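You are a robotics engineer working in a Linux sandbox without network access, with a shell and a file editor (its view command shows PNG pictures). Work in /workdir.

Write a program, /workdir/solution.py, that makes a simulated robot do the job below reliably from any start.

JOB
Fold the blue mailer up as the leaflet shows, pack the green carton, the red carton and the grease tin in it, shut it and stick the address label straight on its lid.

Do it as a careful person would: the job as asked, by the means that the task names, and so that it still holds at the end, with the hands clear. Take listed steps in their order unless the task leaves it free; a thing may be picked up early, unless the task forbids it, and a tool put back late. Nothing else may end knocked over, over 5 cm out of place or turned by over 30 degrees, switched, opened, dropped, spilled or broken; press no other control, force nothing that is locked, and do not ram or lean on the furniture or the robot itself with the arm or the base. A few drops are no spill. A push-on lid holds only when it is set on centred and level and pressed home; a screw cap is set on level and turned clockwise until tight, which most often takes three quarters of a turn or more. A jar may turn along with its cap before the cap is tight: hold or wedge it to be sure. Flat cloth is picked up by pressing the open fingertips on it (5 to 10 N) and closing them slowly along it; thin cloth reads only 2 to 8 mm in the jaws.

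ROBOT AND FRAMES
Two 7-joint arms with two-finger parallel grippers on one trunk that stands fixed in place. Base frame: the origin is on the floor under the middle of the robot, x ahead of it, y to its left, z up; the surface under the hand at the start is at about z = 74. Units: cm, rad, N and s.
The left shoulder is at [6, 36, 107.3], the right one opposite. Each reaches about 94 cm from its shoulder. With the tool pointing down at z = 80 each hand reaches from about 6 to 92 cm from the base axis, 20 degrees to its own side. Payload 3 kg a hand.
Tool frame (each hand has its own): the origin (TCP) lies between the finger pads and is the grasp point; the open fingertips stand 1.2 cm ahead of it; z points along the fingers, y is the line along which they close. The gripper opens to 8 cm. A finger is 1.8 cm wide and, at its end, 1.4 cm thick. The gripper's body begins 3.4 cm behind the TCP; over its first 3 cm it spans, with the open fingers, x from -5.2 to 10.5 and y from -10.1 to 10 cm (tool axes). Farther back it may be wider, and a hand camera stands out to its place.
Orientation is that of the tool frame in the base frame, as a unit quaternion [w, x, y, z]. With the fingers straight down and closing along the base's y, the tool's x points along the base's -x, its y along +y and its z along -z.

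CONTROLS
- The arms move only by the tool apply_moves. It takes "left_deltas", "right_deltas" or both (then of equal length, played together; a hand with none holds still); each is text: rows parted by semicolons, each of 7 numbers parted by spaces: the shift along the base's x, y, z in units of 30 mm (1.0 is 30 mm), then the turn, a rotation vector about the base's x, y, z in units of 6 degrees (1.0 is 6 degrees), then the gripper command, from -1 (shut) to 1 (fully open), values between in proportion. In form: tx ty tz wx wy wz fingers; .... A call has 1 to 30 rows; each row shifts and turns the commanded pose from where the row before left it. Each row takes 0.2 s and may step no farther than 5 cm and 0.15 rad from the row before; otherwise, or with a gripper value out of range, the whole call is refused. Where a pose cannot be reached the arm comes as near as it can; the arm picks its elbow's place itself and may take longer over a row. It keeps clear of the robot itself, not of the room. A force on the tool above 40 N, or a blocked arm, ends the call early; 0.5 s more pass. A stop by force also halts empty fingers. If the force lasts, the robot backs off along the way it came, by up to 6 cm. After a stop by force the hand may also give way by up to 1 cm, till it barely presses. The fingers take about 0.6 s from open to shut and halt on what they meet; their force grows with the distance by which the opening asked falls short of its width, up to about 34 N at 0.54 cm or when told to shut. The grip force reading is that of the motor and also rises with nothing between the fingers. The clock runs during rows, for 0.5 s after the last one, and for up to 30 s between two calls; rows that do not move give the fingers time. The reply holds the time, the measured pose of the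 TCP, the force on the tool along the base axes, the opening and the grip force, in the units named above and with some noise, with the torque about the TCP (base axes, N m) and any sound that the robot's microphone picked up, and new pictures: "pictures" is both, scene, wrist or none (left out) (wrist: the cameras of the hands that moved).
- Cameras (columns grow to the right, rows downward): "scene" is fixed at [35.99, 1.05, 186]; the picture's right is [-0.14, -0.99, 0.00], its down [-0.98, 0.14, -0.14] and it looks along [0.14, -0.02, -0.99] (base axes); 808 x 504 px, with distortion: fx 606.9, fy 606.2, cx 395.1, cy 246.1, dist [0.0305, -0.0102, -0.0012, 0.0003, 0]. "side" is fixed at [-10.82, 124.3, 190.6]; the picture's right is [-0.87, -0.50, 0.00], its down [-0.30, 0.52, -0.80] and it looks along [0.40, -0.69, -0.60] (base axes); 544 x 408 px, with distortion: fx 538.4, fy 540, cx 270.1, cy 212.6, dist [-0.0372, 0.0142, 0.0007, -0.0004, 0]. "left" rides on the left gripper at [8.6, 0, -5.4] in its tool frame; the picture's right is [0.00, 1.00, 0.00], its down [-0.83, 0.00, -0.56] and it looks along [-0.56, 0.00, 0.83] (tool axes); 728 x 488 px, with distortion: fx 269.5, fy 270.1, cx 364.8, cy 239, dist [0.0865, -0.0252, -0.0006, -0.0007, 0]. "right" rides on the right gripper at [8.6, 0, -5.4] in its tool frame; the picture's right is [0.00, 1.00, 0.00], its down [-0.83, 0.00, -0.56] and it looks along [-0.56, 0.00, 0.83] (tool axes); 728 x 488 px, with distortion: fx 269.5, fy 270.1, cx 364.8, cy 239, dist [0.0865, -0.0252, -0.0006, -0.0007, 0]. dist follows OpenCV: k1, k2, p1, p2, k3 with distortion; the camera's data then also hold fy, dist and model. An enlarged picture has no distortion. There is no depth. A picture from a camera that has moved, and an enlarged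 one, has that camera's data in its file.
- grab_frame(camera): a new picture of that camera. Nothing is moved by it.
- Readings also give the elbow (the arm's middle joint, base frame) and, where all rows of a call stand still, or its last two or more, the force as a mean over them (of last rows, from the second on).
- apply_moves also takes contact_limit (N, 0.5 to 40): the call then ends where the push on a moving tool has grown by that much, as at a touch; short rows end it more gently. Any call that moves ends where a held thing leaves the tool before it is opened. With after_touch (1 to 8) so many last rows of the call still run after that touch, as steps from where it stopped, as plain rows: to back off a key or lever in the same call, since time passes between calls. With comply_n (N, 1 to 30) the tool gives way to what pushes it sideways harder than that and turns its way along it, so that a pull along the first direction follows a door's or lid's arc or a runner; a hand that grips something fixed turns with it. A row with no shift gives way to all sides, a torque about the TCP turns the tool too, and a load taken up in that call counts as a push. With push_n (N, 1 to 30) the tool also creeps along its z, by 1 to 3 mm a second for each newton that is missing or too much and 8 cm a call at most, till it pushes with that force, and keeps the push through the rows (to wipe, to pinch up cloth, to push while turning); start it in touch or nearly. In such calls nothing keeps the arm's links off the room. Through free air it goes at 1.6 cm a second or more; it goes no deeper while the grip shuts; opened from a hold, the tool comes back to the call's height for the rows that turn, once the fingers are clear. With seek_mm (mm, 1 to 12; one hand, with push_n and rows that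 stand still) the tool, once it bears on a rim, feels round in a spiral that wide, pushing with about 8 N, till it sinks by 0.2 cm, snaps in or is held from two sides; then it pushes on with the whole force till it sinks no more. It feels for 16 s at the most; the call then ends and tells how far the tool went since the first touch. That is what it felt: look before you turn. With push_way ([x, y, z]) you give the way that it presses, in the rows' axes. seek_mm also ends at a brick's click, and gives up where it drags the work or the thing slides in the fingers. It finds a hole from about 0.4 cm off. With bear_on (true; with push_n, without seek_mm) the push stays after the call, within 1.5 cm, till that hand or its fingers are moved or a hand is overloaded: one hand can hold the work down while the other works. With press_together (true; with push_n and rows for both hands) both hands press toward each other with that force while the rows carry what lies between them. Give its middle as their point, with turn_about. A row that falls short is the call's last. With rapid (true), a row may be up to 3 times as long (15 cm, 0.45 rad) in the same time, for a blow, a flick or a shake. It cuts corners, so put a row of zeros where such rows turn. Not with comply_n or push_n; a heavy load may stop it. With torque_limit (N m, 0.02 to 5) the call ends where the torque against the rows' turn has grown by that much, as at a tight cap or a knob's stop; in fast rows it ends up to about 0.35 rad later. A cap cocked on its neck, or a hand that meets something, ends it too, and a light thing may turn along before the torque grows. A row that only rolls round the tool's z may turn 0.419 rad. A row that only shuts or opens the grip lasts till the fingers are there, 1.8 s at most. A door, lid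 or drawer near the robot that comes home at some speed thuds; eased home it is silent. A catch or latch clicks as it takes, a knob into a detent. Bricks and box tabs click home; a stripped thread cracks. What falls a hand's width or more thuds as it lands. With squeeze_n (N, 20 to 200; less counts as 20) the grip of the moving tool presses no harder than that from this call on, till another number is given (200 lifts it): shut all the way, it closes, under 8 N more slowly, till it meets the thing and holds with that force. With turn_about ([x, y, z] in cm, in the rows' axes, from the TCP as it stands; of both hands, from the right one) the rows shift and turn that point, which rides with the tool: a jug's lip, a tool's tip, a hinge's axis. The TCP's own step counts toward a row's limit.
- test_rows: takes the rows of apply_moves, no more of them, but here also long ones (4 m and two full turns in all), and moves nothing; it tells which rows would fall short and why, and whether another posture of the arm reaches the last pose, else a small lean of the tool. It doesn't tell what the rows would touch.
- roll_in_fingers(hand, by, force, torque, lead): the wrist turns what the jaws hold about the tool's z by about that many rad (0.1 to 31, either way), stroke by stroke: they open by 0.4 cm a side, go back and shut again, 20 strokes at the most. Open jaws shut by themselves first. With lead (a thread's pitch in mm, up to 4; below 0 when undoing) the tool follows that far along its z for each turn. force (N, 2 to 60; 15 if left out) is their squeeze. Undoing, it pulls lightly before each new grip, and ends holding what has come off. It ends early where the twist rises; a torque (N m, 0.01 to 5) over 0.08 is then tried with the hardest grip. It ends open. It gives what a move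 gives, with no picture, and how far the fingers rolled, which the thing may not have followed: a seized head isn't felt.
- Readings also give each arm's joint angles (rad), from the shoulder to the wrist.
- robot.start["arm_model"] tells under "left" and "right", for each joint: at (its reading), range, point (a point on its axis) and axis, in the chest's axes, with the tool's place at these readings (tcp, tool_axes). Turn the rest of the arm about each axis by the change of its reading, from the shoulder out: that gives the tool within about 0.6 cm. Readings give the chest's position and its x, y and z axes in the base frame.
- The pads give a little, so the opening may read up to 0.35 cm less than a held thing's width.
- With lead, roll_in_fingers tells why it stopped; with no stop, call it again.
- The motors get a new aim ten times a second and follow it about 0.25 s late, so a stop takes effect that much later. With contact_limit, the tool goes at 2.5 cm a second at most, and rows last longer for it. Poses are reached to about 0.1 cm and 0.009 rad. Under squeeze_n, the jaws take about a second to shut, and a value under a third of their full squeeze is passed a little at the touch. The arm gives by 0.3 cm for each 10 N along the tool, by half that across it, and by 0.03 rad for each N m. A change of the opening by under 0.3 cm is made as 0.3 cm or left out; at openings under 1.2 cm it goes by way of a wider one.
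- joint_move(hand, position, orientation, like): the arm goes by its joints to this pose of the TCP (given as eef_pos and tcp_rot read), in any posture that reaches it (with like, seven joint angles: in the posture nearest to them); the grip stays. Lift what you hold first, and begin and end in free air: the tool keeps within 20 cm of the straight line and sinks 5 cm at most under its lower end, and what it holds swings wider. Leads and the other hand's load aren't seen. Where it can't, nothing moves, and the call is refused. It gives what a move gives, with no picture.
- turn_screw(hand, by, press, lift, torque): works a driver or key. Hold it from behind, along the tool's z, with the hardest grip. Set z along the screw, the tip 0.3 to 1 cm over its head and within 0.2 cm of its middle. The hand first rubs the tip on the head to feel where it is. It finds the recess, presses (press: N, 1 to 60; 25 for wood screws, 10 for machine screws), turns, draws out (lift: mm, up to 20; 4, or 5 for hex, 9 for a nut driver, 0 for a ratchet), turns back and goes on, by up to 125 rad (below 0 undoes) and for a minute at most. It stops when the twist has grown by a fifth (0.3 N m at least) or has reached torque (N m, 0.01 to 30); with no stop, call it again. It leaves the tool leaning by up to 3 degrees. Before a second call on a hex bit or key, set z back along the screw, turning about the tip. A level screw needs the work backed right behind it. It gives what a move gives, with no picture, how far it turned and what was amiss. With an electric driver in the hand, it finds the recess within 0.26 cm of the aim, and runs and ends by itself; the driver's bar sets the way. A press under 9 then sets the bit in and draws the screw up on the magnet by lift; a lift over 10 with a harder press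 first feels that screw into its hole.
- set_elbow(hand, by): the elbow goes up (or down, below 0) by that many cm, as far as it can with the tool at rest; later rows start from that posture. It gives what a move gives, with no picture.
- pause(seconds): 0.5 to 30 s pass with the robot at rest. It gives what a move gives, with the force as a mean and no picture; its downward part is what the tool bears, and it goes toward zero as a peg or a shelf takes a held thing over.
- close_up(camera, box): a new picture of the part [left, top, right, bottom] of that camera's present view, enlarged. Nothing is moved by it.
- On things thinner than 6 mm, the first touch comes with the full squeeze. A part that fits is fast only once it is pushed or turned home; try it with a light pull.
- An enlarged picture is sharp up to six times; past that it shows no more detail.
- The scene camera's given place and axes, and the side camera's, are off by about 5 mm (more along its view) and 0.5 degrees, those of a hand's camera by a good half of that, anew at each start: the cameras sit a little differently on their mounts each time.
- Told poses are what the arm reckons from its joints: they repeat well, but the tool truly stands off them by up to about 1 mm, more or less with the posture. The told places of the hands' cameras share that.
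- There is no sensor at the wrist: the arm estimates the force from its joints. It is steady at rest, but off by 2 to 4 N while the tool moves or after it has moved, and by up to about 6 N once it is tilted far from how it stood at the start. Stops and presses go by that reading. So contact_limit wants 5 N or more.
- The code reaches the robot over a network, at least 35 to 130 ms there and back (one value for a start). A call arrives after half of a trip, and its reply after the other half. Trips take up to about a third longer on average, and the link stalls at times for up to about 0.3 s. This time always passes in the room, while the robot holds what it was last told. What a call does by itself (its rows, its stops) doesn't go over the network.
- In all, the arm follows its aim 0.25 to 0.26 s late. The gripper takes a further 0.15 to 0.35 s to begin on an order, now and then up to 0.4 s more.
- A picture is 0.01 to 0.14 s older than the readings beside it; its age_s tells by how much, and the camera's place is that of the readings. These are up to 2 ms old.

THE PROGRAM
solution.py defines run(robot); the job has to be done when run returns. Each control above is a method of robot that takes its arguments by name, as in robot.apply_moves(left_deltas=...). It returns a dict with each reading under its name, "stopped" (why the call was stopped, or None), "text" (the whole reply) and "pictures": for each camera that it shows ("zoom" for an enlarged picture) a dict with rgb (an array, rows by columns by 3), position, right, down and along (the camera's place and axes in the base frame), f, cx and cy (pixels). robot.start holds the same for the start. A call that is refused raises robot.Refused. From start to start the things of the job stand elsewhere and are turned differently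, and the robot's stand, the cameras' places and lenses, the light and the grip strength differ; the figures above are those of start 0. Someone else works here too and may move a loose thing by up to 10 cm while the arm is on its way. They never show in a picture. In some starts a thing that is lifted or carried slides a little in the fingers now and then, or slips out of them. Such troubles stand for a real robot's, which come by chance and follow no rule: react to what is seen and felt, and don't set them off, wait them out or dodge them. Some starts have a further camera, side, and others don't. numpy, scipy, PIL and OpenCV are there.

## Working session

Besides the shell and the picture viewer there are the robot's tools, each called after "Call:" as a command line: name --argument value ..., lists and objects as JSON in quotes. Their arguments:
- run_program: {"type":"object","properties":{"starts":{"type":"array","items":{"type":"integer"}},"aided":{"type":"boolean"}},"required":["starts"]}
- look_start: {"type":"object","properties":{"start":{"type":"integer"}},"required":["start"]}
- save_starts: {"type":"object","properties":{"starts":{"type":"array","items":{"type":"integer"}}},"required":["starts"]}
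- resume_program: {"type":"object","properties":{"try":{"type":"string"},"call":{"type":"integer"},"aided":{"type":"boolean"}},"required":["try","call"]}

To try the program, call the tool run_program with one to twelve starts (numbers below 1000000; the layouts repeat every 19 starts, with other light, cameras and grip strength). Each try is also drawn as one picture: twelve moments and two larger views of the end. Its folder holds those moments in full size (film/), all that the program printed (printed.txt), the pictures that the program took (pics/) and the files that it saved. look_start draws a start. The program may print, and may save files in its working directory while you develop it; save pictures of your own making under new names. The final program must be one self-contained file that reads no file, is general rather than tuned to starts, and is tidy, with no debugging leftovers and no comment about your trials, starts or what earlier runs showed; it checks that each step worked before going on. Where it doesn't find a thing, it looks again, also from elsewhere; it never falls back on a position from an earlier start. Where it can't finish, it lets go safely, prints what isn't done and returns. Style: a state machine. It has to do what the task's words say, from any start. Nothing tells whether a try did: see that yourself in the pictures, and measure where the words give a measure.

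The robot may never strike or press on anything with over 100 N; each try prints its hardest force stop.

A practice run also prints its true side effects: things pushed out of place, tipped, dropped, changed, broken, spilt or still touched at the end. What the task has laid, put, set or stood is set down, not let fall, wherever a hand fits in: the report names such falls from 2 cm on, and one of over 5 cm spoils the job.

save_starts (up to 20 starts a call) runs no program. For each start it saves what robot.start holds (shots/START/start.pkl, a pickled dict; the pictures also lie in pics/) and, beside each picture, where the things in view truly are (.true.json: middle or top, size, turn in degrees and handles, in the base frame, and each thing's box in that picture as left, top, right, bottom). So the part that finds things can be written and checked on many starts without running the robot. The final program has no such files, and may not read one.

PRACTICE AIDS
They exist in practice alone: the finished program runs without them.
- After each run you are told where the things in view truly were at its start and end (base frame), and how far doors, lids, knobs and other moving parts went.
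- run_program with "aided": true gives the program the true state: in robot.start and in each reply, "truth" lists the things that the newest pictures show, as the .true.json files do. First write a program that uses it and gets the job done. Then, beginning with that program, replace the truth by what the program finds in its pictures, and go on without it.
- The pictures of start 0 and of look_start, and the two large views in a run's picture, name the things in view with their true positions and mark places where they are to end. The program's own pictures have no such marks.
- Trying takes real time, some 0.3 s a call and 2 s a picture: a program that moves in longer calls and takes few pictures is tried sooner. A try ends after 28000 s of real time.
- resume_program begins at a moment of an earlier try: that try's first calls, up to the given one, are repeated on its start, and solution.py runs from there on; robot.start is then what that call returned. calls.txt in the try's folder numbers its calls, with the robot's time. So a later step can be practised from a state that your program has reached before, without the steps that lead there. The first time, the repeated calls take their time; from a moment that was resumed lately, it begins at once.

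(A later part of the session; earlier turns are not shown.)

```bash
cd /workdir/dev/f; cat 30_sight.py 32_eyes.py; cat ../old_30_eyes.py
```

```text
# ---------------------------------------------------------------- pictures

def ramp(values, low, high):
    return np.clip((values - low) / (high - low), 0, 1)


# For each colour: how much a pixel has of it (1 surely, 0 surely not, between for greys), told from
# its blue tint, its green tint and its lightness; and the channel mix that drops across its edges.
Colour = namedtuple('Colour', 'share mix')
BLUE = Colour(lambda blue, green, light: ramp(blue - 2 * np.maximum(green - 0.2, 0), -0.4, 0.7), (-1, 0, 1))
GREEN = Colour(lambda blue, green, light: ramp(green, 0.05, 0.35) * ramp(blue - 1.2 * green, 0.6, 0.3), (-1, 1, 0))
RED = Colour(lambda blue, green, light: ramp(-green, 0.1, 0.4), (1, -1, 0))
WHITE = Colour(lambda blue, green, light: ramp(light, -0.5, 0.1) * ramp(np.abs(blue), 0.4, 0.2), (0, 0, 1))
WOOD = Colour(lambda blue, green, light: ramp(-blue, 0.15, 0.3) * ramp(np.abs(green), 0.25, 0.15), (1, 0, -1))


class Camera:
    """What is learnt about a camera: its colour cast, and its mount's error (a shift and a turn in its axes)."""

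    def __init__(self):
        self.cast, self.mount = 0.0, np.zeros(6)


class View:
    """A picture with its camera."""

    def __init__(self, picture, camera):
        self.camera, self.rgb = camera, picture['rgb'].astype(np.float32)
        self.told_position = vec(*picture['position'])
        self.told_axes = np.array([picture['right'], picture['down'], picture['along']], float)
        self.focal = vec(picture['f'], picture.get('fy', picture['f']))
        self.centre = vec(picture['cx'], picture['cy'])
        self.dist = vec(*picture['dist']) if picture.get('dist') is not None else np.zeros(5)
        self.size = vec(*self.rgb.shape[1::-1])
        self.shares = {}

    @property
    def position(self):
        return self.told_position + self.camera.mount[:3] @ self.told_axes

    def project(self, points):
        """Pixels of points in the base frame; far outside the picture for those behind the camera."""
        seen = (np.asarray(points, float) - self.position) @ (rot(self.camera.mount[3:]) @ self.told_axes).T
        flat = seen[..., :2] / np.maximum(seen[..., 2:], 1e-3)
        x, y = flat[..., 0], flat[..., 1]
        k1, k2, p1, p2, k3 = self.dist
        r2 = x * x + y * y
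        gain = 1 + r2 * (k1 + r2 * (k2 + r2 * k3))
        bent = np.stack([x * gain + 2 * p1 * x * y + p2 * (r2 + 2 * x * x),
                         y * gain + p1 * (r2 + 2 * y * y) + 2 * p2 * x * y], -1)
        return np.where(r2[..., None] < 2.9, self.centre + self.focal * bent, -1e4)

    def shows(self, pixels, margin=0):
        return ((pixels >= margin) & (pixels <= self.size - 1 - margin)).all(-1)

    def tints(self):
        red, green, blue = cv2.split(np.log(cv2.GaussianBlur(self.rgb, (0, 0), 0.6) + 8))
        return blue - red - self.camera.cast, green - (red + blue) / 2, green - np.percentile(green[::8, ::8], 60)

    def share(self, colour):
        if colour not in self.shares:
            self.shares[colour] = colour.share(*self.tints()).astype(np.float32)
        return self.shares[colour]

    def plan(self, colour, points):
        """The colour's share at a grid of points; NaN where they are out of the picture."""
        pixels = self.project(points)
        return np.where(self.shows(pixels), sample(self.share(colour), pixels), np.nan)


def sample(image, pixels):
    return cv2.remap(image, pixels.astype(np.float32), None, cv2.INTER_LINEAR, borderMode=cv2.BORDER_REPLICATE)


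def grid(x0, x1, y0, y1, z, cell):
    """Points on a level plane: x grows along the rows, y down the columns."""
    x, y = np.meshgrid(np.arange(x0, x1, cell), np.arange(y0, y1, cell))
    return np.stack([x, y, np.full_like(x, z)], -1)


# ---------------------------------------------------------------- fitting shapes to pictures

def unit(vectors):
    return vectors / np.linalg.norm(vectors, axis=-1, keepdims=True)


class Shape:
    """The flat convex plates of a thing that have one colour, with samples along their edges.

    A placing of it is each plate's turn and shift into the base frame. Plates of no thickness
    show their upper face only. creases gives a plate's parent and a point and a way of their hinge.
    """

    def __init__(self, colour, outlines, thickness=0.0, creases=(), spacing=0.5):
        self.colour, self.thickness = colour, thickness
        self.borders = np.tile(vec(0, 0, -1), (len(outlines), max(map(len, outlines)), 1))
        rows = []
        for index, outline in enumerate(outlines):
            if cv2.contourArea(np.float32(outline), True) < 0:
                outline = outline[::-1]
            for edge, (start, end) in enumerate(zip(outline, np.roll(outline, -1, 0))):
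                way, count = unit(end - start), max(int(np.linalg.norm(end - start) / spacing), 1)
                self.borders[index, edge] = way[1], -way[0], way[0] * start[1] - way[1] * start[0]
                rows += [(*(start + (end - start) * (i + 0.5) / count), *way, index, index, 0) for i in range(count)]
        rows = np.array(rows)
        self.rim = [rows[rows[:, 4] == index, :2] for index in range(len(outlines))]
        if creases:                                             # on a blank, edges between plates are not cut
            beyond = rows[:, :2] + 0.1 * rows[:, [3, 2]] * (1, -1)
            rows = rows[~self.within(beyond[None]).any(0)]
        hinges = [(*(point + along * way), *way, index, parent, side)
                  for index, parent, point, way, half in creases
                  for along in np.arange(0.3 - half, half, spacing) for side in (1, -1)]
        rows = np.vstack([rows] + hinges)
        self.points = np.c_[rows[:, :2], np.full(len(rows), thickness / 2)]
        self.ways = np.c_[rows[:, 2:4], np.zeros(len(rows))]
        self.plate, self.parent, self.side = rows[:, 4:].astype(int).T

    def within(self, spots):
        return (spots @ self.borders[..., :2].transpose(0, 2, 1) + self.borders[:, None, :, 2] <= 0).all(-1)

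    def first_hit(self, placing, eye, points):
        """The plate that the ray to each point meets first, or -1."""
        R, t = placing
        start = (eye - t)[:, None] @ R - rise(self.thickness / 2)
        ways = (points - eye) @ R
        share = -start[..., 2] / (ways[..., 2] + 1e-9)
        hit = self.within(start[..., :2] + share[..., None] * ways[..., :2]) & (share > 0)
        if not self.thickness:
            hit &= start[..., 2] > 0
        return np.where(hit.any(0), np.where(hit, share, np.inf).argmin(0), -1)

    def edges(self, placing, view):
        """The samples at which the colour must end in this view: plate, place on it, pixel, way out, cm a pixel."""
        R, t = (part[self.plate] for part in placing)
        middle, way = np.einsum('nij,nj->ni', R, self.points) + t, np.einsum('nij,nj->ni', R, self.ways)
        toward = view.position - middle
        cell = np.linalg.norm(toward, axis=1) / view.focal[0]
        toward, cut = unit(toward), self.side == 0
        face = np.sign((toward * R[..., 2]).sum(1))
        out = unit(np.cross(way, toward)) * np.where(cut, face, self.side)[:, None]
        points = middle + self.thickness * np.where(cut[:, None], R[..., 2] * face[:, None] / 2, 0.6 * out)
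        margin = (self.thickness * np.where(cut, 0.5, 0.9) + 2 * cell)[:, None]
        outer, inner, shallow, deep = (self.first_hit(placing, view.position, points + shift * out) for shift in (
            margin, -margin, -0.9 * self.thickness, -margin - 3 * cell[:, None]))
        in_sight = ((inner == self.plate) | (inner == self.parent)) & (cut | ((shallow == inner) & (deep == inner)))
        bare_core = cut & (self.thickness * (np.cross(way, R[..., 2]) * toward).sum(1) > 1.2 * cell)
        pixels = view.project(points)
        used = in_sight & ((outer < 0) | bare_core) & view.shows(pixels, 4)
        along = unit(view.project(points[used] + 0.05 * way[used]) - pixels[used] + 1e-9)
        normals = along[:, ::-1] * (1, -1)
        step = ((view.project(points[used] + 0.05 * out[used]) - pixels[used]) * normals).sum(1)
        return (self.plate[used], np.einsum('nji,nj->ni', R[used], (points - t)[used]), pixels[used],
                normals * np.sign(step)[:, None], 0.05 / np.maximum(np.abs(step), 1e-3))

    def outlines(self, placing, eye):
        """The rims, in the base frame, of the plates that can be seen from there."""
        return [np.c_[rim, np.full(len(rim), self.thickness / 2)] @ R.T + t
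                for rim, R, t in zip(self.rim, *placing) if self.thickness or (eye - t) @ R[:, 2] > 0]


def find_edges(view, colour, pixels, normals, reach):
    """Along each normal, within reach pixels: how far off the colour ends, and how clearly (0 to 1)."""
    step = np.maximum(reach / 16, 1)
    offsets = np.arange(-19, 20) * step[:, None]
    lines = pixels[:, None] + offsets[..., None] * normals[:, None]
    aside = (normals[:, ::-1] * (1, -1))[:, None]
    share, level = (sum(sample(image, lines + shift * aside) for shift in (-2, -1, 0, 1, 2)) / 5
                    for image in (view.share(colour), view.rgb ** 2))
    inside, outside = (share[:, 1:-5] + share[:, 2:-4]) / 2, (share[:, 4:-2] + share[:, 5:-1]) / 2
    distance = np.abs(offsets[:, 3:-3]) / reach[:, None]
    drop = (inside - outside) * (inside > 0.7) * (distance <= 1) * view.shows(lines[:, 3:-3], 2)
    rows, best = np.arange(len(pixels)), (drop * (1 - 0.5 * distance)).argmax(1)
    near = best[:, None] + np.arange(1, 5)
    fall = np.maximum(-np.diff(level @ colour.mix, axis=1)[rows[:, None], near], 0) ** 2 + 1e-6
    return ((fall * (near - 18.5)).sum(1) / fall.sum(1)) * step, ramp(drop[rows, best], 0.2, 0.7)


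class Fit(namedtuple('Fit', 'x found sought')):
    """The fitted values, and how many edge samples were found of those sought."""

    def merit(self):
        return self.found - 0.25 * self.sought


def fit(shape, place, x, spread, views, reaches):
    """Adjusts the values x, which place turns into a placing, till the shape's edges lie on those in the views."""
    x = prior = vec(*x)
    spread = vec(*spread)
    for reach in reaches:
        placing = place(x)
        seen = [(view, *shape.edges(placing, view)) for view in views]
        seen = [part for part in seen if len(part[1])]
        if not seen:
            return Fit(x, 0, 0)

        def across(values):
            R, t = place(values)
            return np.concatenate([
                (view.project(np.einsum('nij,nj->ni', R[plate], points) + t[plate]) * normals).sum(1)
                for view, plate, points, _, normals, _ in seen])

        gaps, clear = np.hstack([find_edges(view, shape.colour, pixels, normals, np.maximum(reach / cell, 3))
                                 for view, _, _, pixels, normals, cell in seen])
        cell = np.concatenate([part[5] for part in seen])
        noise = np.hypot(0.4, 0.1 / cell)
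        slopes = (np.stack([across(x + 0.01 * step) for step in np.eye(len(x))], 1) - across(x)[:, None]) / 0.01
        change = np.zeros(len(x))
        for scale in (1, 0.6, 0.4, 0.3, 0.3):
            miss = (gaps - slopes @ change) / np.maximum(scale * reach / cell, 1.3 * noise)
            weights = clear / (1 + miss ** 2) ** 2 / (8 * noise ** 2)
            change = np.linalg.solve(slopes.T * weights @ slopes + np.diag(spread ** -2),
                                     slopes.T * weights @ gaps + (prior - x) / spread ** 2)
        x = x + change
    place(x)
    return Fit(x, np.sum((clear > 0.2) & (np.abs(gaps - slopes @ change) < 1.5 * noise)), len(gaps))


def silhouette(rims, shape):
    """A mask of the outlines, which are given in pixels."""
    mask = np.zeros(shape, np.uint8)
    for rim in rims:
        cv2.fillPoly(mask, [np.round(rim * 16).astype(np.int32)], 1, shift=4)
    return mask


def search(evidence, points, outlines_at, yaws, ring):
    """The x, y and yaw at which outlines best enclose the evidence at a grid of points, and how well (1 at best)."""
    cell, best = points[0, 1, 0] - points[0, 0, 0], (-np.inf,)
    for yaw in yaws:
        rims = outlines_at(yaw)
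        half = int((np.abs(np.vstack(rims)).max() + ring) / cell) + 2
        inside = silhouette([rim / cell + half for rim in rims], (2 * half + 1,) * 2)
        around = cv2.dilate(inside, np.ones((2 * int(ring / cell) + 1,) * 2, np.uint8)) - inside
        scores = cv2.filter2D(np.float32(evidence), -1, inside / inside.sum() - 1.5 * around / around.sum(),
                              borderType=cv2.BORDER_REPLICATE)
        best = max(best, (scores.max(), *points.reshape(-1, 3)[scores.argmax(), :2], yaw))
    return best[1:], best[0]


def cover(shape, placing, view):
    """How well the shape's silhouette covers its colour in the view, in about square cm."""
    rims = [view.project(rim) / 2 for rim in shape.outlines(placing, view.position)]
    share = view.share(shape.colour)[::2, ::2]
    mask = silhouette([rim for rim in rims if rim.min() > -2e3], share.shape)
    cell = 2 * np.linalg.norm(placing[1][0] - view.position) / view.focal[0]
    return (share[mask > 0] - 0.6).sum() * cell ** 2


# ---------------------------------------------------------------- what the things look like

def blank_shape():
    names, creases = list(PANELS), []
    for index, panel in enumerate(PANELS.values()):
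        if panel.parent:
            way = np.abs(panel.outward[::-1])
            ends = panel.outline[np.abs((panel.outline - panel.hinge) @ panel.outward) < 0.01] @ way
            creases.append((index, names.index(panel.parent), panel.hinge + way * ends.mean(), way, np.ptp(ends) / 2))
    return Shape(BLUE, [panel.outline for panel in PANELS.values()], CARD, creases)


def mailer_placing(frame, folds):
    R, t = map(np.array, zip(*(placement(name, folds) for name in PANELS)))
    return frame.R @ R, frame.to_base(t)


def rectangle(half_u, v0, v1):
    return np.array([(-half_u, v0), (half_u, v0), (half_u, v1), (-half_u, v1)])


class Rigid(Shape):
    """A thing that lies level: a coloured patch on its top and, if it has a size, four coloured sides."""

    def __init__(self, colour, patch, size=None):
        self.patch = patch
        outlines, self.R, self.t = [patch], [np.eye(3)], [np.zeros(3)]
        for turn in (0, 90, 180, 270) if size else ():
            half, away = size[turn // 90 % 2] / 2, size[1 - turn // 90 % 2] / 2
            outlines.append(rectangle(half, -size[2], 0))
            self.R.append(rot_z(turn) @ rot_x(90))
            self.t.append(rot_z(turn) @ vec(0, -away, 0))
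        super().__init__(colour, outlines, spacing=0.25)

    def placing(self, values):
        x, y, z, yaw = values
        return rot_z(yaw) @ self.R, self.t @ rot_z(yaw).T + (x, y, z)

    def find(self, views, points, yaws):
        """The best fit that any view suggests at the grid of points, which lies at the height of the top."""
        starts = []
        for view in views:
            evidence = ramp(np.nan_to_num(view.plan(self.colour, points)), 0.55, 0.85)
            evidence = cv2.morphologyEx(evidence, cv2.MORPH_CLOSE, np.ones((3, 3), np.uint8))
            middle = self.patch.mean(0)
            (x, y, yaw), score = search(evidence, points, lambda yaw: [(self.patch - middle) @ rot_z(yaw)[:2, :2].T],
                                        yaws, 0.8)
            for turn in (0, 180)[:(score > 0.3) * (1 + middle.any())]:
                starts.append((*(vec(x, y) - rot_z(yaw + turn)[:2, :2] @ middle), points[0, 0, 2], yaw + turn))
        fits = [fit(self, self.placing, start, (1, 1, 0.7, 8), views, (1, 0.6, 0.35, 0.2, 0.15)) for start in starts]
        return max(fits, key=Fit.merit, default=Fit(None, 0, 0))


MAILER = blank_shape()
CARTON = (8.0, 5.0, 1.6)
GOODS = {'green carton': Rigid(GREEN, rectangle(4, 0, 2.5), CARTON),
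         'red carton': Rigid(RED, rectangle(4, 0, 2.5), CARTON),
         'grease tin': Rigid(BLUE, rectangle(1.9, -0.8, 0.8))}
LABEL = Rigid(WHITE, rectangle(3, -4, 4))
BOARD_TOP, FEEDER_TOP = 0.8, 7.5


# ---------------------------------------------------------------- seeing

class View:
    """A picture with its camera. The correction is the mount's error: a shift and a turn in the camera's axes."""

    def __init__(self, picture, camera):
        self.camera, self.rgb = camera, picture['rgb']
        self.told_position = vec(*picture['position'])
        self.told_axes = np.array([picture['right'], picture['down'], picture['along']], float)
        self.focal = vec(picture['f'], picture.get('fy', picture['f']))
        self.centre = vec(picture['cx'], picture['cy'])
        self.dist = vec(*picture['dist']) if picture.get('dist') is not None else np.zeros(5)
        self.correct(np.zeros(6))

    def correct(self, correction):
        self.position = self.told_position + correction[:3] @ self.told_axes
        self.axes = rot(correction[3:]) @ self.told_axes
        return self

    def project(self, points):
        """Pixels of points in the base frame; far outside the picture for those behind the camera."""
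        seen = (np.asarray(points, float) - self.position) @ self.axes.T
        flat = seen[..., :2] / np.maximum(seen[..., 2:], 1e-3)
        x, y = flat[..., 0], flat[..., 1]
        k1, k2, p1, p2, k3 = self.dist
        r2 = x * x + y * y
        gain = 1 + r2 * (k1 + r2 * (k2 + r2 * k3))
        bent = np.stack([x * gain + 2 * p1 * x * y + p2 * (r2 + 2 * x * x),
                         y * gain + p1 * (r2 + 2 * y * y) + 2 * p2 * x * y], -1)
        return np.where(r2[..., None] < 2.6, self.centre + self.focal * bent, -1e4)


class Eyes:
    def __init__(self, arms):
        self.arms = arms
        self.corrections = {camera: np.zeros(6) for camera in ('scene',) + HANDS}
        self.overhead = View(arms.now['pictures']['scene'], 'scene')

    def view(self, camera):
        picture = self.arms.call('grab_frame', camera=camera)['pictures'][camera]
        return View(picture, camera).correct(self.corrections[camera])

    def close_view(self, point, radius):
        """An enlarged picture from the scene camera round that point."""
        height, width = self.overhead.rgb.shape[:2]
        x, y = self.overhead.project(point)
        size = self.overhead.focal[0] * radius / np.linalg.norm(point - self.overhead.position)
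        box = np.clip([x - 1.3 * size, y - size, x + 1.3 * size, y + size], 0, [width, height] * 2)
        picture = self.arms.call('close_up', camera='scene', box=[int(edge) for edge in box])['pictures']['zoom']
        return View(picture, 'scene').correct(self.corrections['scene'])

    def views_of(self, frame, folds):
        flat = min(folds['left outer'], folds['right outer']) < 45
        centre = frame.to_base((0, 6 if folds['back'] < 45 else 2, 5))
        return [self.close_view(centre, 27 if flat else 18)] + [self.view(hand) for hand in HANDS]
```

```bash
cd /workdir/dev/f; cat 40_bench.py 50_moves.py
```

```text
# ---------------------------------------------------------------- where to work

Thing = namedtuple('Thing', 'top yaw')                      # the middle of its top, and how it is turned
Block = namedtuple('Block', 'frame half_u half_v')          # something that stands on the table

# For each step: the room that it needs before and behind the mailer's middle, the most x that the
# arms are good for, the wanted y, and the boxes (u0, u1, v0, v1) that the mailer and the hands
# sweep at the height of the order board and at that of the label feeder.
Stage = namedtuple('Stage', 'before behind most y low high')
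FLAT_BLANK = [(-24.2, 24.2, -6, 6), (-15, 17, -6, 30)]
STAGES = {
    'back wall': Stage(7, 32, 50.5, 3, FLAT_BLANK, FLAT_BLANK),
    'left wall': Stage(13, 24, 60, 3, [(-26, 0, -6, 21), (-29, 0, -3, 1)], [(0, 24.2, -6, 6)]),
    'right wall': Stage(13, 22, 60, 10, [(-10, 0, -6, 6)], [(0, 34, -11, 17), (0, 25, 0, 24), (0, 40, -3, 2)]),
    'packing': Stage(13, 20, 58, 0, [(-20, 0, -6, 6)], [(0, 16, -20, 10)]),
}


def box_points(u0, u1, v0, v1):
    u, v = np.meshgrid(np.linspace(u0, u1, 16), np.linspace(v0, v1, 8))
    return np.stack([u.ravel(), v.ravel(), np.zeros(u.size)], -1)


def clearance(points, block):
    """How far the nearest of the points (last but one axis) keeps from the block; negative inside."""
    beyond = np.abs(block.frame.from_base(points)[..., :2]) - (block.half_u, block.half_v)
    return (np.linalg.norm(np.maximum(beyond, 0), axis=-1) + np.minimum(beyond.max(-1), 0)).min(-1)


class Bench:
    """The free table: the x of its front edge and of the leaflet's foot, and what stands at its sides."""

    def __init__(self, edge, rear, board, feeder):
        self.edge, self.rear, self.board, self.feeder = edge, rear, board, feeder

    def place_for(self, step, side):
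        """The square place for that step that keeps best clear of the board and the feeder."""
        stage = STAGES[step]
        least = self.edge + stage.before
        most = max(min(self.rear - stage.behind, stage.most + 2), least)
        wanted = vec(min(most, stage.most), stage.y)
        x, y = np.meshgrid(np.arange(most, max(least, wanted[0] - 7) - 0.1, -0.5), np.arange(-14, 26, 0.5))
        places = np.stack([x.ravel(), y.ravel(), np.zeros(x.size)], -1)
        stretch = np.maximum(places[:, 0] + 0.44 * (places[:, 1] - stage.y) - stage.most, 0)
        cost = (self.crowding(places, -90, stage.low, stage.high) + 0.2 * stretch ** 2
                + 0.03 * (places[:, 0] - wanted[0]) ** 2 + 0.004 * (places[:, 1] - wanted[1]) ** 2)
        return Frame(*places[cost.argmin(), :2], -90, side)

    def push_for(self, frame, need):
        """The shift in u and v that brings the flat blank so much nearer to the edge, clear of the rest."""
        slants = np.linspace(-0.6, 0.6, 13)
        shifts = np.stack([slants, -np.ones(13), np.zeros(13)], -1)
        shifts *= need / -(shifts @ frame.R[0])[:, None]
        cost = self.crowding(frame.to_base(shifts), frame.yaw, FLAT_BLANK, FLAT_BLANK) + 2 * slants ** 2
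        return shifts[cost.argmin(), :2]

    def crowding(self, places, yaw, low, high):
        """For each place, a cost that grows as the boxes come nearer to the board or the feeder."""
        cost = 0
        for boxes, block in ((low, self.board), (high, self.feeder)):
            points = np.vstack([box_points(*box) for box in boxes]) @ rot_z(yaw).T
            cost = cost + np.maximum(2.5 - clearance(places[:, None] + points, block), 0) ** 2
        return cost


# ---------------------------------------------------------------- ways of the hands, in the mailer's frame
# They are written for the end at +u; a mirrored frame makes them serve the other end.

def ease_down(pose, depth):
    """Comes down to a pose that just touches, and on by depth, slowly enough not to strike."""
    return [pose.shifted(dz=3), pose.shifted(dz=0.9), pose.shifted(dz=0.4, rows=3), pose.shifted(dz=0.4),
            pose.shifted(dz=-depth, rows=int(np.ceil((0.4 + depth) / 0.05)))]


def hold_down(u, v, azimuth, lean, roll=0.0, jaws=8.0, depth=0.45):
    """The hover, the way down and the way up of a hand that pins flat card to the table."""
    R, toward = tool(azimuth, lean, roll), vec(cos(azimuth), sin(azimuth), 0)
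    touch = tips_at((u, v, 0.15 + FINGER * sin(roll)), R, jaws, corner=(0.85, 0, TIP))
    down = ease_down(touch, depth + 0.15)
    down[-1] = down[-1].shifted(*(-0.25 * (depth + 0.15) * toward))      # the leaning hand gives sideways
    return touch.shifted(dz=12), down, [touch.shifted(dz=0.5, rows=3), touch.shifted(dz=12)]


def front_wall_path(angle):
    """Shut fingers get under the front wall, which stands at that angle, and fold it well past upright."""
    def under_edge(fold, reach, rows=3, back=0.0):
        edge = (6.5, -HALF_DEPTH - WALL * cos(fold) - back, WALL * sin(fold))
        return tips_at(edge, tool(-90, 17), 0, rows, corner=(-0.87, 0, TIP - reach))

    def on_face(fold, lean, lever, rows=3, gap=0.0):
        return touching('front', {'front': fold}, tool(-90, lean), 0, 6.5, lever, rows, gap, (1, -1))

    if angle < 55:
        fold = [under_edge(angle, -3, 1, 2), under_edge(angle, 1.9, 2, 1), under_edge(angle, 1.9, 2, 0.3)]
        fold += [under_edge(*leg) for leg in ((8, 1.7, 4), (20, 1.45), (30, 1.25), (45, 1.0), (60, 1.2))
                 if leg[0] > angle]
    else:
        fold = [on_face(60, 20, 5.5, 3, 1.0).shifted(dz=4), on_face(60, 20, 5.5, 3, 1.0)]
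    fold += [on_face(a, lean, 5.5) for a, lean in ((75, 22), (90, 25), (110, 30), (125, 30), (135, 30))]
    fold += [on_face(a, 30, -3.9 / cos(a)) for a in (140, 146, 152)]
    back = [on_face(a, lean, 5.2, 2) for a, lean in ((135, 30), (120, 30), (100, 25), (85, 22), (70, 20))]
    return fold, back + [tips_at((9, -9.5, 9.5), tool(-90, 10), 0)]


def wall_grip(front, u, lean, height=5.5):
    """The pose in which the aid hand pinches the front wall from above."""
    return Pose(on_panel('front', {'front': front}, u, -HALF_DEPTH - height, CARD / 2),
                rot_x(90 - front) @ tool(180, lean), 0)


def floor_raised(grip, angles):
    """Ways of the hand on the front wall that swing the floor up about the back crease."""
    return [grip.turned(rot_x(0.35 * angle), (0, -HALF_DEPTH, CARD / 2))
            .turned(rot_x(-angle), (0, HALF_DEPTH, CARD / 2)).using(0, 2) for angle in angles]


def behind_tuck(back, lever=4.0, rows=2, gap=0.0):
    """Shut fingers behind the tuck flap, which hold the back wall and the lid at that angle."""
    folds = {'back': back, 'lid': np.interp(back, (40, 80), (0, 12)), 'tuck': 3}
    return touching('tuck', folds, tool(0, 18), 0, 4, lever, rows, gap, (1, -1))


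def on_back_ear(ear, back, rows=2, gap=0.0):
    """One open finger behind the back ear. The push also raises a back wall that leans."""
    azimuth, outward, forward, along, lever, raised = (
        np.interp(ear, (0, 20, 35, 50, 65, 90, 120, 140), column) for column in (
            (-5, -30, -52, -75, -92, -103, -108, -108), (28, 26, 21, 15, 10, 6, 2, 0),
            (3, 10, 12, 12, 12, 14, 16, 18), (8.8, 8.8, 9.2, 9.6, 9.8, 10, 10, 10),
            (4, 4, 4, 4, 3.9, 3.8, 3.8, 3.8), (2, 9, 10, 10, 8, 3, -1, -4)))
    folds = {'back': back + raised * (back < 85), 'right back ear': ear}
    return touching('right back ear', folds, leaning(azimuth, outward, forward), 8, along, lever, rows, gap)


def on_front_ear(ear, rows=2, gap=0.0):
    return touching('right front ear', {'front': 89, 'right front ear': ear}, tool(-90), 8, -9.0, 3.3, rows, gap)


def under_side(u, rows=2):
    return tips_at((u, -1, 4.35), tool(-90, 0, 28), 0, rows, corner=(0, FINGER, TIP))


def on_inner_wall(outer, roll_in, roll, lever, jaws=0.0, rows=2):
    folds = {'right outer': outer, 'right top': roll_in / 2, 'right inner': roll_in / 2}
    return touching('right inner', folds, tool(-90, 0, roll), jaws, 0, lever, rows)


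def astride_side(u, z, roll, jaws, width=None, rows=3):
    """The jaws astride the side wall, with the outer finger's pad at (u, z)."""
    width = jaws if width is None else width
    setback = 2.2 if roll < 0 else 0.0
    return tips_at((u, 0, z + setback), tool(-90, 0, roll), jaws, rows, corner=(0, -width / 2, TIP - setback))


def behind_far_wing(back, rows=3, gap=0.0):
    """The aid hand's shut fingers behind the lid's wing, where they push the back wall upright."""
    point = on_panel('left wing', {'back': back}, -13, 18.8) + vec(0, FINGER + gap, 0)
    return tips_at(point, tool(180, 15), 0, rows)


def on_wing(wing, rows=2, gap=0.0):
    azimuth, outward, forward = (
        np.interp(wing, (0, 30, 60, 90, 120, 160), column) for column in (
            (-55, -70, -90, -95, -97, -97), (12, 9, 5, 0, 0, 0), (0, 3, 6, 10, 15, 22)))
    return touching('right wing', {'back': 89.5, 'right wing': wing}, leaning(azimuth, outward, forward),
                    8, 18.8, 4.4, rows, gap)


def tuck_pinch(tuck, jaws=0.0, rows=2, off=0.0):
    point = on_panel('tuck', {'back': 89.5, 'tuck': tuck}, 5, 28.6 + off, CARD / 2)
    return Pose(point, rot_x(tuck) @ tool(0), jaws, rows)


def on_tuck_edge(tuck, rows=2, above=0.0):
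    """The front finger on the tuck flap's edge, the other behind the lid."""
    folds = {'back': 89.5, 'lid': np.interp(tuck, (25, 45, 90), (0, 2, 5)), 'tuck': tuck}
    return tips_at(on_panel('tuck', folds, 0, 29.88) + rise(above), tool(0), 6.3, rows, corner=(0, 4.05, TIP))


def astride_ridge(lid, tuck, tilt, slack=0.0, reach=1.0, rows=3):
    """The jaws astride the tuck crease: one fingertip on the tuck flap, the other on the lid."""
    ridge = on_panel('lid', {'back': 89.5, 'lid': lid}, 0, RIDGE, CARD / 2)
    slope = lid - 0.5 - tilt
    flap = 180 - slope - tuck
    depth = reach * min(4.3 * cos(slope), 5.2 * cos(flap))
    front = -(depth * sin(max(flap, 0)) + CARD / 2) / cos(flap)
    rear = (depth * sin(slope) + CARD / 2) / cos(slope) + slack
    tips = ridge + rot_x(tilt) @ vec(0, (front + rear) / 2, -depth)
    return tips_at(tips, rot_x(tilt) @ tool(0), rear - front, rows)


def on_lid(lid, jaws, rows=3):
    """The rear fingertip on the lid, 4.3 cm behind the tuck crease."""
    point = on_panel('lid', {'back': 89.5, 'lid': lid}, 0, RIDGE - 4.3)
    return tips_at(point, tool(0), jaws, rows, corner=(0, -jaws / 2, TIP))


def label_pinch(u, v, z, pitch, jaws, rows=3):
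    """The fingers pitched toward +v, with the lower one's tip at (u, v, z)."""
    return tips_at((u, v, z), rot_x(90 - pitch) @ tool(0), jaws, rows, corner=(0, jaws / 2, TIP))
```

```bash
cd /workdir/dev/f; cat 60_job.py
```

```text
# ---------------------------------------------------------------- the job

LABEL_U = 2.0           # where the leaflet shows the label on the lid
SWING = (((7, 118, 4), (12, 118, 9), (18, 118, 15), (26, 118, 23)),      # lid, tuck flap, the hand's tilt
         ((35, 117, 28), (43, 116, 24), (50, 115, 19), (58, 114, 14)),
         ((63, 113, 10), (68, 111, 6), (72, 109, 3)))
SLOTS = {'green carton': (2.9, 0.65), 'red carton': (-2.9, 0.65), 'grease tin': (0.0, -0.3)}


class Job:
    """The state machine. Each state does one step, checks it and returns the name of the next state."""

    def __init__(self, robot):
        self.arms = Arms(robot)
        self.eyes = Eyes(self.arms)
        self.mailer = self.bench = None
        self.folds = dict.fromkeys(PANELS, 0.0)
        self.to_pack = list(SLOTS)
        self.side = -1

    # -------- helpers

    def go(self, frame, work=None, aid=None, **options):
        paths = {}
        for hand, path in ((frame.work, work), (frame.aid, aid)):
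            if path is not None:
                paths[hand] = [frame.place(pose) for pose in ([path] if isinstance(path, Pose) else path)]
        self.arms.move(paths, **options)

    def look(self, *free):
        """Measures the mailer's place and the named folds anew."""
        self.mailer, self.folds = self.eyes.find_mailer(self.mailer, self.folds, free)

    def stand_back(self, *free):
        self.arms.park()
        self.look(*free)

    def approach(self, side, work=None, aid=None):
        """Brings the hands to their hovers, makes sure that the mailer is still there, and gives its frame."""
        before = self.mailer
        self.go(before.facing(side), work, aid, **FAST)
        self.look()
        if self.mailer.offset_from(before) > 1.0:
            raise Trouble('the mailer has been moved')
        return self.mailer.facing(side)

    def take_front_wall(self, side, u, lean, height=5.5):
        grip = wall_grip(self.folds['front'], u, lean, height)
        frame = self.approach(side, aid=self.round_the_lid(grip) + [grip.shifted(0, -1, 9, jaws=4)])
        self.go(frame, aid=[grip.shifted(0, -0.4, 3, jaws=4), grip.shifted(0, -0.4, jaws=4, rows=3),
                            grip.using(4), grip.using(0, 5)])
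        return frame, grip

    def leave_front_wall(self, frame, grip, work=None):
        self.go(frame, aid=grip.using(3.5))
        clear = grip.shifted(*(-3 * grip.R[:, 2]), jaws=3.5, rows=3)
        self.go(frame, work, [clear.shifted(0, -0.5), grip.shifted(-2, -2, 9, jaws=3.5)]
                + self.round_the_lid(grip))

    def round_the_lid(self, grip):
        return [grip.shifted(-10, -5, 15, jaws=4)] if self.folds['back'] > 60 else []

    def carry(self, frame, grip, goal, lift):
        """Takes the mailer by its front wall to the goal, its back edge trailing on the table."""
        self.go(frame, aid=grip.shifted(dz=lift, rows=4), holding=True)
        self.go(goal, aid=grip.shifted(dz=lift), step=2, turn=3.4, holding=True)
        self.mailer = goal
        self.set_down(goal, grip)

    def set_down(self, frame, grip):
        """Lowers the mailer to the table, and takes a new grip if its wall has slid in the jaws."""
        self.arms.touch_down(frame.aid, frame.place(grip))
        if frame.take(self.arms.aim[frame.aid]).p[2] > grip.p[2] + 0.15:
            loose = frame.take(self.arms.aim[frame.aid]).using(1.6, 4)
            self.go(frame, aid=[loose, grip.using(1.6, 3), grip.using(0, 5)])
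        else:
            self.go(frame, aid=grip)

    def bring_to(self, goal, u, lean, lift):
        frame, grip = self.take_front_wall(goal.side, u, lean)
        self.carry(frame, grip, goal, lift)
        self.leave_front_wall(goal, grip)
        self.stand_back('front', 'back')

    # -------- states

    def survey(self):
        self.mailer, self.bench = self.eyes.survey()
        return 'overhang'

    def overhang(self):
        """Pushes the blank by its side flaps till the front wall stands out over the table's edge."""
        frame = self.mailer.facing(self.near_side())
        need = frame.to_base((6.5, -HALF_DEPTH - WALL, 0))[0] - self.bench.edge + 3.2
        if need < 0.8:
            return 'front_wall'
        touches = [tips_at((16.6, 7.95, 0.17), tool(0, -18), 0), tips_at((-16.6, 7.95, 0), tool(180), 0)]
        frame = self.approach(1, *[touch.shifted(dz=10) for touch in touches])
        du, dv = self.bench.push_for(frame, need)
        self.go(frame, *[ease_down(touch, 0.15) for touch in touches])
        ways = []
        for hand, touch in zip((frame.work, frame.aid), touches):
            level = frame.from_base(self.arms.pose(hand).p)[2] + 0.07
            start = touch.shifted(0, 0, level - touch.p[2], rows=2)
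            end = start.shifted(du, dv - 0.7)
            ways.append([start, start.shifted(dv=-0.7), end.using(0, int(need / 0.35) + 3),
                         end.shifted(0, 0.6, 0.3), end.shifted(0, 0.6, 10)])
        self.go(frame, *ways)
        self.mailer = Frame(*frame.to_base((du, dv, 0))[:2], frame.yaw)
        self.stand_back()
        return 'overhang'

    def near_side(self):
        return 1 if self.mailer.yaw < -90 else -1

    def front_wall(self):
        hover, down, up = hold_down(-2.5, 1.9, 90, 22)
        fold, back = front_wall_path(self.folds['front'])
        frame = self.approach(self.near_side(), tips_at((6.5, -15.5, 9), tool(-90, 12), 0), hover)
        self.go(frame, aid=down)
        self.go(frame, fold)
        self.arms.wait(15)
        self.go(frame, back)
        self.go(frame, [tips_at((15, -3.5, 10), tool(-80), 0), tips_at((21, 1, 17), tool(-45), 0)], up)
        self.folds['front'] = 87.0
        self.stand_back('front')
        return 'square_up' if self.folds['front'] > 80 else 'front_wall'

    def square_up(self):
        """Sets the blank square, where the back wall can be worked on."""
        goal = self.bench.place_for('back wall', self.near_side())
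        if self.mailer.offset_from(goal) < 2.0:
            return 'back_wall'
        self.bring_to(goal, -3, 0, 3.5)
        return 'square_up'

    def back_wall(self):
        """Starts the back crease by swinging the floor up, then folds the wall over by the lid."""
        frame, grip = self.take_front_wall(1, -6.5, 20)
        other = frame.facing(-1)
        hover, down, up = hold_down(-7.5, 9.3, 90, 22, 8, jaws=0)
        self.go(other, aid=hover, **FAST)
        self.go(other, aid=down)
        self.go(frame, aid=floor_raised(grip, (5, 12, 20, 30, 40, 50, 60, 70, 77, 83)), holding=True)
        self.arms.wait(10)
        self.go(frame, aid=floor_raised(grip, (72, 60, 50, 44)))
        self.go(other, aid=up + [tips_at((-20, 18, 25), tool(180), 0)])
        self.go(frame, aid=floor_raised(grip, (35, 25, 15, 5, 0)))
        self.folds['back'] = 45.0
        self.go(frame, [tips_at((9, 26, 24), tool(0, 18), 0), behind_tuck(36, 5, gap=1), behind_tuck(42, 5, 3)])
        self.leave_front_wall(frame, grip)
        hover, down, up = hold_down(-20.5, 0, 180, 10, depth=0.6)
        self.go(frame, aid=[hover] + down)
        self.go(frame, [behind_tuck(angle, np.interp(angle, (42, 90), (5, 3.6)))
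                        for angle in (50, 60, 70, 85, 95, 105, 115, 125, 132, 137)])
        self.arms.wait(15)
        self.go(frame, [behind_tuck(angle) for angle in (125, 110, 95, 80, 70, 62)]
                + [tips_at((7, 17, 28), tool(0, 18), 0)])
        self.go(frame, tips_at((24, 10, 28), tool(0), 0), up)
        self.folds['back'] = 74.0
        self.stand_back('front', 'back', 'lid')
        return 'side_wall'

    def side_wall(self):
        """Folds the ears of one end in, and rolls its side wall over them till the tabs click home."""
        end, first = END[self.side], self.side < 0
        goal = self.bench.place_for(end + ' wall', self.side)
        frame, grip = self.take_front_wall(self.side, -5.5, 15 if first else 21)
        self.carry(frame, grip, goal, 1.5)
        self.look('back')
        frame = self.mailer.facing(self.side)
        grip = frame.take(goal.place(grip))
        self.fold_ears(frame, self.folds['back'] if first else 90.0)
        self.raise_side(frame, grip, first)
        clicks = self.arms.clicks
        self.lock_side(frame)
        if first:
            self.go(frame, aid=tips_at((-20, 8, 21), tool(180), 0))
        else:
            self.leave_front_wall(frame, grip)
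        self.folds.update({'front': 89.5, 'back': 89.5, end + ' outer': 89.6, end + ' top': 92.5,
                           end + ' inner': 87.0, end + ' front ear': 89.5, end + ' back ear': 89.5})
        self.stand_back('lid')
        if self.arms.clicks == clicks:
            raise Trouble('the side wall did not click home')
        self.side = -self.side
        return 'side_wall' if first else 'centre'

    def fold_ears(self, frame, back):
        end = END[frame.side]
        start = on_back_ear(0, back, 3, gap=1.2)
        self.go(frame, [start.shifted(7, 0, 12, rows=1), start.shifted(4, 0, 2, rows=1), start])
        self.go(frame, [on_back_ear(ear, back) for ear in (0, 20, 35, 50, 65, 90, 110, 125, 140, 146)])
        self.arms.wait(5)
        last = on_back_ear(72, back)
        self.go(frame, [on_back_ear(110, back), on_back_ear(90, back), last, last.shifted(1, -4, 8, R=tool(-90))])
        self.folds[end + ' back ear'] = 85.0
        start = on_front_ear(-12, 3, gap=0.8)
        self.go(frame, [start.shifted(dz=7, rows=1), start]
                + [on_front_ear(ear) for ear in (-12, 0, 20, 40, 60, 80, 100, 120, 140)])
        self.arms.wait(5)
        last = on_front_ear(65)
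        self.go(frame, [on_front_ear(110), on_front_ear(85), last, last.shifted(1, 0, 12)])
        self.folds[end + ' front ear'] = 82.0
        self.look('back', end + ' back ear', end + ' front ear')

    def raise_side(self, frame, grip, first):
        """Lifts the mailer so that a finger gets under the side flap, which it then folds up and over."""
        def lifted(share, rows=2):
            up = max(share, 0)
            tilt = rot_x(12 * up * first) @ rot_y(-4 * up)
            return grip.turned(tilt, grip.p).shifted(dz=(7 if first else 4.6) * share, rows=rows)

        self.go(frame, under_side(28).shifted(dz=12), [lifted(0.3, 3), lifted(1, 5)])
        self.go(frame, [under_side(26), under_side(23.5, 5)])
        self.go(frame, [under_side(u, 3) for u in (23.3, 22.9, 22.4, 22.0)],
                [lifted(share) for share in (0.6, 0.3, 0.1, -0.02)])
        self.go(frame, [on_inner_wall(*leg) for leg in (
            (32, 14, 28, 4.8), (42, 14, 25, 4.8), (52, 14, 25, 4.8), (65, 14, 25, 4.8), (78, 14, 20, 4.7),
            (90, 15, 15, 4.5))])
        self.go(frame, on_inner_wall(90, 20, 15, 4.5, 5.4, 5))
        self.go(frame, [on_inner_wall(90, roll_in, 15, 4.7, 5.4) for roll_in in (35, 50, 65, 80)])
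        if first:
            self.leave_front_wall(frame, grip)
            start = behind_far_wing(self.folds['back'] - 8, 2, gap=2)
            self.go(frame, aid=[start.shifted(-7, -12, 6), start.shifted(-7, 0, 2), start]
                    + [behind_far_wing(back) for back in (70, 80, 88, 90)])

    def lock_side(self, frame):
        """Sinks the jaws astride the wall, shuts them on it and rocks them till both tabs are home."""
        self.go(frame, [astride_side(10.6, 6.2, 15, 5.4), astride_side(10.4, 4.5, 12, 5.4),
                        astride_side(10.3, 3.1, 0, 5.4, rows=4)])
        self.go(frame, [astride_side(10.1, 3.2, 0, jaws) for jaws in (4.6, 3.8, 3.0, 2.2)])
        self.go(frame, astride_side(10, 3.2, 0, 0, 1.6))
        for roll in (3, 5, 7, 9):
            self.go(frame, astride_side(10, 3.2, roll, 0, 1.0))
            if self.arms.opening(frame.work) < 1.0:
                break
        self.go(frame, [astride_side(10, 3.2, -roll, 0, (0.92 + 2.2 * sin(roll)) / cos(roll))
                        for roll in (0, 5, 10, 15)])
        self.go(frame, astride_side(10, 3.2, -15, 3.2, 1.5))
        self.go(frame, [tips_at((9.5, 0, 4.5), tool(-90), 4.5, 3), tips_at((10, -1, 9.3), tool(-90), 4.5),
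                        tips_at((17, -3, 11), tool(-90), 4.5), tips_at((23, -6, 20), tool(-70), 4.5)])

    def centre(self):
        goal = self.bench.place_for('packing', 1)
        if self.mailer.offset_from(goal) < 2.5:
            return 'pack'
        self.bring_to(goal, -5.5, 15, 1.5)
        return 'centre'

    def pack(self):
        """Lays the cartons side by side on the floor and the tin on them."""
        name = self.to_pack[0]
        off_centre, depth = (0.0, 0.95) if name == 'grease tin' else (0.95, 0.85)
        self.pick(name, off_centre, depth)
        frame = self.mailer.facing(-1)
        u, v = SLOTS[name]
        low = tips_at((-u, v - off_centre, 2.6), tool(-90), 4.3)
        self.go(frame, [low.shifted(20 + u, -9, 9), low.shifted(0, -4, 9), low.shifted(dz=7.4)], holding=True)
        self.look()
        frame = self.mailer.facing(-1)
        self.go(frame, [low.shifted(dz=7.4), low.shifted(dz=1), low.using(4.3, 4)], holding=True)
        self.go(frame, low.using(5.6, 4))
        self.go(frame, [low.shifted(dz=3, jaws=5.6, rows=3), low.shifted(dz=6.4, jaws=5.6),
                        low.shifted(0, -6, 11, jaws=5.6), low.shifted(20 + u, -9, 14, jaws=5.6)])
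        self.stand_back()
        self.to_pack.pop(0)
        return 'pack' if self.to_pack else 'wing'

    def pick(self, name, off_centre, depth):
        def grasp(thing):
            R = rot_z(wrap(thing.yaw, -110, 180)) @ DOWN
            return tips_at(thing.top - rise(depth) + R[:, 0] * off_centre, R, 6.2)

        pose = grasp(self.eyes.find_good(name, self.mailer, self.folds))
        for height in (14, 6):
            self.arms.move({'left': [pose.shifted(dz=height)]}, **FAST)
            pose = grasp(self.eyes.find_good(name, self.mailer, self.folds))
        self.arms.move({'left': [pose.shifted(dz=6), pose.shifted(dz=2), pose.using(6.2, 4), pose.using(4.3, 5)]})
        self.arms.move({'left': [pose.shifted(dz=2, jaws=4.3, rows=3), pose.shifted(dz=9, jaws=4.3)]}, holding=True)
        if self.arms.opening('left') < 4.55:
            raise Trouble(f'the {name} is not in the jaws')

    def anchor(self, side):
        """The aid hand holds the mailer by its front wall, coming and going in front of the wings."""
        grip = wall_grip(89.5, -5, 0, 4.8)
        way = [grip.shifted(*shift, jaws=3.4) for shift in ((-12, -7, 15), (0, -5, 7), (0, -0.5, 4.4))]
        frame = self.approach(side, aid=way[:2])
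        self.go(frame, aid=[way[2], grip.shifted(dv=-0.5, jaws=3.4, rows=4), grip.using(3.4, 2), grip.using(0, 5)])
        return frame, [grip.using(3.4, 4)] + [grip.shifted(*shift, jaws=3.4) for shift in (
            (0, -0.8, 0), (0, -0.8, 4.4), (0, -7, 6), (-12, -7, 15))]

    def wing(self):
        """Folds a wing of the lid so far that it springs back to just inside the side wall."""
        side = 1 if self.folds['right wing'] < 87 else -1
        name = END[side] + ' wing'
        frame, leave = self.anchor(side)
        now = self.folds[name] - 8 * (self.folds[name] > 20)
        start = on_wing(now, 3, gap=1)
        self.go(frame, [start.shifted(7, 0, 8, rows=1), start.shifted(4, 0, 2, rows=1), start], step=4)
        self.go(frame, [on_wing(angle) for angle in (0, 10, 20, 30, 45, 60, 75, 90, 105, 120, 140, 150, 160)
                        if angle >= now - 5])
        self.arms.wait(8)
        last = on_wing(80)
        self.go(frame, [on_wing(135), on_wing(110), last, last.shifted(4, -2, 8, R=tool(-90))])
        self.go(frame, aid=leave)
        self.folds[name] = 93.0
        self.stand_back('lid', name)
        return 'wing' if min(self.folds['left wing'], self.folds['right wing']) < 87 else 'crease_tuck'

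    def crease_tuck(self):
        """Starts the tuck flap's crease in the jaws, so that the flap leans forward."""
        frame, leave = self.anchor(-1)
        self.go(frame, [tips_at((16, 3, 29), tool(-30), 4), tuck_pinch(0, 4, 1, off=5), tuck_pinch(0, 4, 3),
                        tuck_pinch(0, 0, 5)])
        self.go(frame, [tuck_pinch(angle) for angle in (8, 16, 24, 32, 40, 50)])
        self.arms.wait(3)
        self.go(frame, [tuck_pinch(40), tuck_pinch(28), tuck_pinch(25, 4, 4), tuck_pinch(25, 4, 2, off=4)])
        self.go(frame, aid=leave)
        self.folds['tuck'] = 25.0
        self.stand_back('lid', 'tuck')
        return 'shut'

    def shut(self):
        """Folds the tuck flap down against the lid and, holding both so, swings the lid shut."""
        lid, tuck = self.folds['lid'], self.folds['tuck']
        astride = lid < 62
        if lid < 18:
            self.fold_tuck(tuck)
        elif astride:
            self.take_ridge(lid, tuck)
        else:
            self.approach(-1, on_lid(lid, 6.5).shifted(dz=6))
        for legs in SWING:
            legs = [leg for leg in legs if leg[0] > self.folds['lid'] + 2]
            if legs and astride:
                self.look()
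                self.go(self.mailer.facing(-1), [astride_ridge(*leg) for leg in legs])
                self.folds.update(lid=legs[-1][0] - 6.0, tuck=legs[-1][1] + 4.0)
        self.look()
        frame, start = self.mailer.facing(-1), self.folds['lid'] + 7
        self.go(frame, [on_lid(start, 5.5), on_lid(start + 1, 6.5)])
        self.folds.update(lid=start - 6, tuck=178 - start)
        self.look()
        frame = self.mailer.facing(-1)
        self.go(frame, [on_lid(lid, 6.5) for lid in (80, 85, 91, 97) if lid > start])
        self.arms.wait(12)
        self.go(frame, [on_lid(91, 6.5), on_lid(84, 6.5), on_lid(84, 6.5).shifted(dz=8)])
        self.folds.update(lid=91.0, tuck=88.5)
        self.stand_back('lid', 'tuck')
        return 'take_label' if self.folds['lid'] > 88 else 'shut'

    def fold_tuck(self, tuck):
        """One finger bears the tuck flap down while the other backs the upright lid."""
        frame = self.approach(-1, [on_tuck_edge(25, 1, above=9).shifted(du=10), on_tuck_edge(25, 1, above=5)])
        self.go(frame, [on_tuck_edge(25, 2, above=1), on_tuck_edge(25, 3, above=0.2)]
                + [on_tuck_edge(tuck) for tuck in (30, 38, 46, 58, 70, 82)])
        self.go(frame, [astride_ridge(4, tuck, 0, slack) for tuck, slack in ((100, 0.8), (110, 0.5), (118, 0.1))])
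        self.folds.update(lid=3.0, tuck=118.0)

    def take_ridge(self, lid, tuck):
        """Gets astride the tuck crease of a lid that has sprung half open."""
        tilt = 10.0
        first = astride_ridge(lid, tuck, tilt, 0.4, 0.7)
        frame = self.approach(-1, first.shifted(dz=7, jaws=8))
        self.go(frame, [first.shifted(dz=2, jaws=8), first]
                + [astride_ridge(lid + 3, tuck + (116 - tuck) * share, tilt, 0, 0.7 + 0.3 * share)
                   for share in (0.2, 0.4, 0.6, 0.8, 1)])
        self.folds['tuck'] = 116.0

    def press_lid(self):
        touch = tips_at((-LABEL_U, -4.1, RIM), tool(-90), 8)
        frame = self.approach(-1, touch.shifted(dz=9))
        self.go(frame, [touch.shifted(dz=4), touch.shifted(dz=0.4, rows=6), touch.shifted(dz=-1.0, rows=5)])
        self.arms.wait(5)
        self.go(frame, [touch.shifted(dz=0.4, rows=4), touch.shifted(dz=9)])
        self.folds.update(lid=91.0, tuck=88.5)
        self.stand_back('lid')

    def take_label(self):
        """Pinches the label by the end that stands out from its feeder, and peels it off."""
        feeder = self.eyes.find_label()
        self.go(feeder, [tips_at((0, 4, 17), tool(0, -35), 3), tips_at((0, 2, 16), rot_x(32) @ tool(0, -35), 3),
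                         label_pinch(0, -4.6, 11, 58, 3, 1), label_pinch(0, -4.8, 8, 58, 3, 2),
                         label_pinch(0, -4.5, 6.5, 58, 3, 2)], **FAST)
        feeder = self.eyes.find_label()
        self.go(feeder, [label_pinch(0, v, z, 58, jaws, rows) for v, z, jaws, rows in (
            (-4.5, 6.5, 3, 1), (-3.4, 6.5, 3, 4), (-3.2, 7.3, 2.2, 4), (-2.7, 8.1, 1.6, 4), (-2.2, 8.8, 1.3, 4))])
        self.go(feeder, label_pinch(0, -2.2, 8.8, 58, 0, 5))
        self.go(feeder, [label_pinch(0, -1.4, 11, 58, 0, 6), label_pinch(0, 2, 16, 58, 0, 8)], holding=True)
        return 'stick_label'

    def stick_label(self):
        """Lays the label's free end on the lid, pins it there, lets go of the other end and dabs it down."""
        def pinch(v, z, jaws=0.0, rows=3):
            return label_pinch(LABEL_U, v, z, 35, jaws, rows)

        pin = tips_at((LABEL_U, 2.3, RIM), tool(90, 30), 2.4, corner=(0.85, 0, TIP))
        frame = self.approach(1, [label_pinch(LABEL_U, -3, 18, 58, 0, 1), pinch(-3, 15, rows=1)])
        self.eyes.find_held_label(frame)
        self.go(frame, [pinch(-1.45, 12.5), pinch(-1.45, 11.2, rows=5)],
                [tips_at((-12, 8, 22), tool(135), 2.4), pin.shifted(0, 3.2, 7)])
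        self.go(frame, [pinch(-2.1, 10, rows=4), pinch(-2.4, 9.1, rows=4), pinch(-2.55, 8.4, rows=4)])
        self.go(frame, aid=[pin.shifted(dz=1, rows=3), pin.shifted(dz=0.2, rows=3), pin.shifted(dz=-0.35, rows=6)])
        self.go(frame, pinch(-2.55, 8.4, 1.5, 5))
        self.go(frame, [pinch(v, z, 1.5) for v, z in ((-3.05, 8.4), (-3.75, 8.4), (-4.75, 8.4), (-6.5, 8.6))])
        self.go(frame, [pinch(-9, 14, 1.5), tips_at((16, -6, 22), tool(0), 1.5)],
                [pin.shifted(dz=1, rows=3), pin.shifted(dz=7)])
        self.stand_back()
        dabs = [tips_at((-LABEL_U, v, RIM), tool(-90), 2.2) for v in (3, 0, -3)]
        frame = self.approach(-1, dabs[0].shifted(dz=7))
        self.go(frame, [dab.shifted(dz=dz, rows=rows) for dab in dabs
                        for dz, rows in ((2, 2), (0.35, 3), (-0.25, 4), (0.35, 3), (2, 2))])
        self.press_lid()
        return 'done'


def run(robot):
    job = Job(robot)
    state, visits = 'survey', Counter()
    while state != 'done':
        visits[state] += 1
        state = getattr(job, state)()
```

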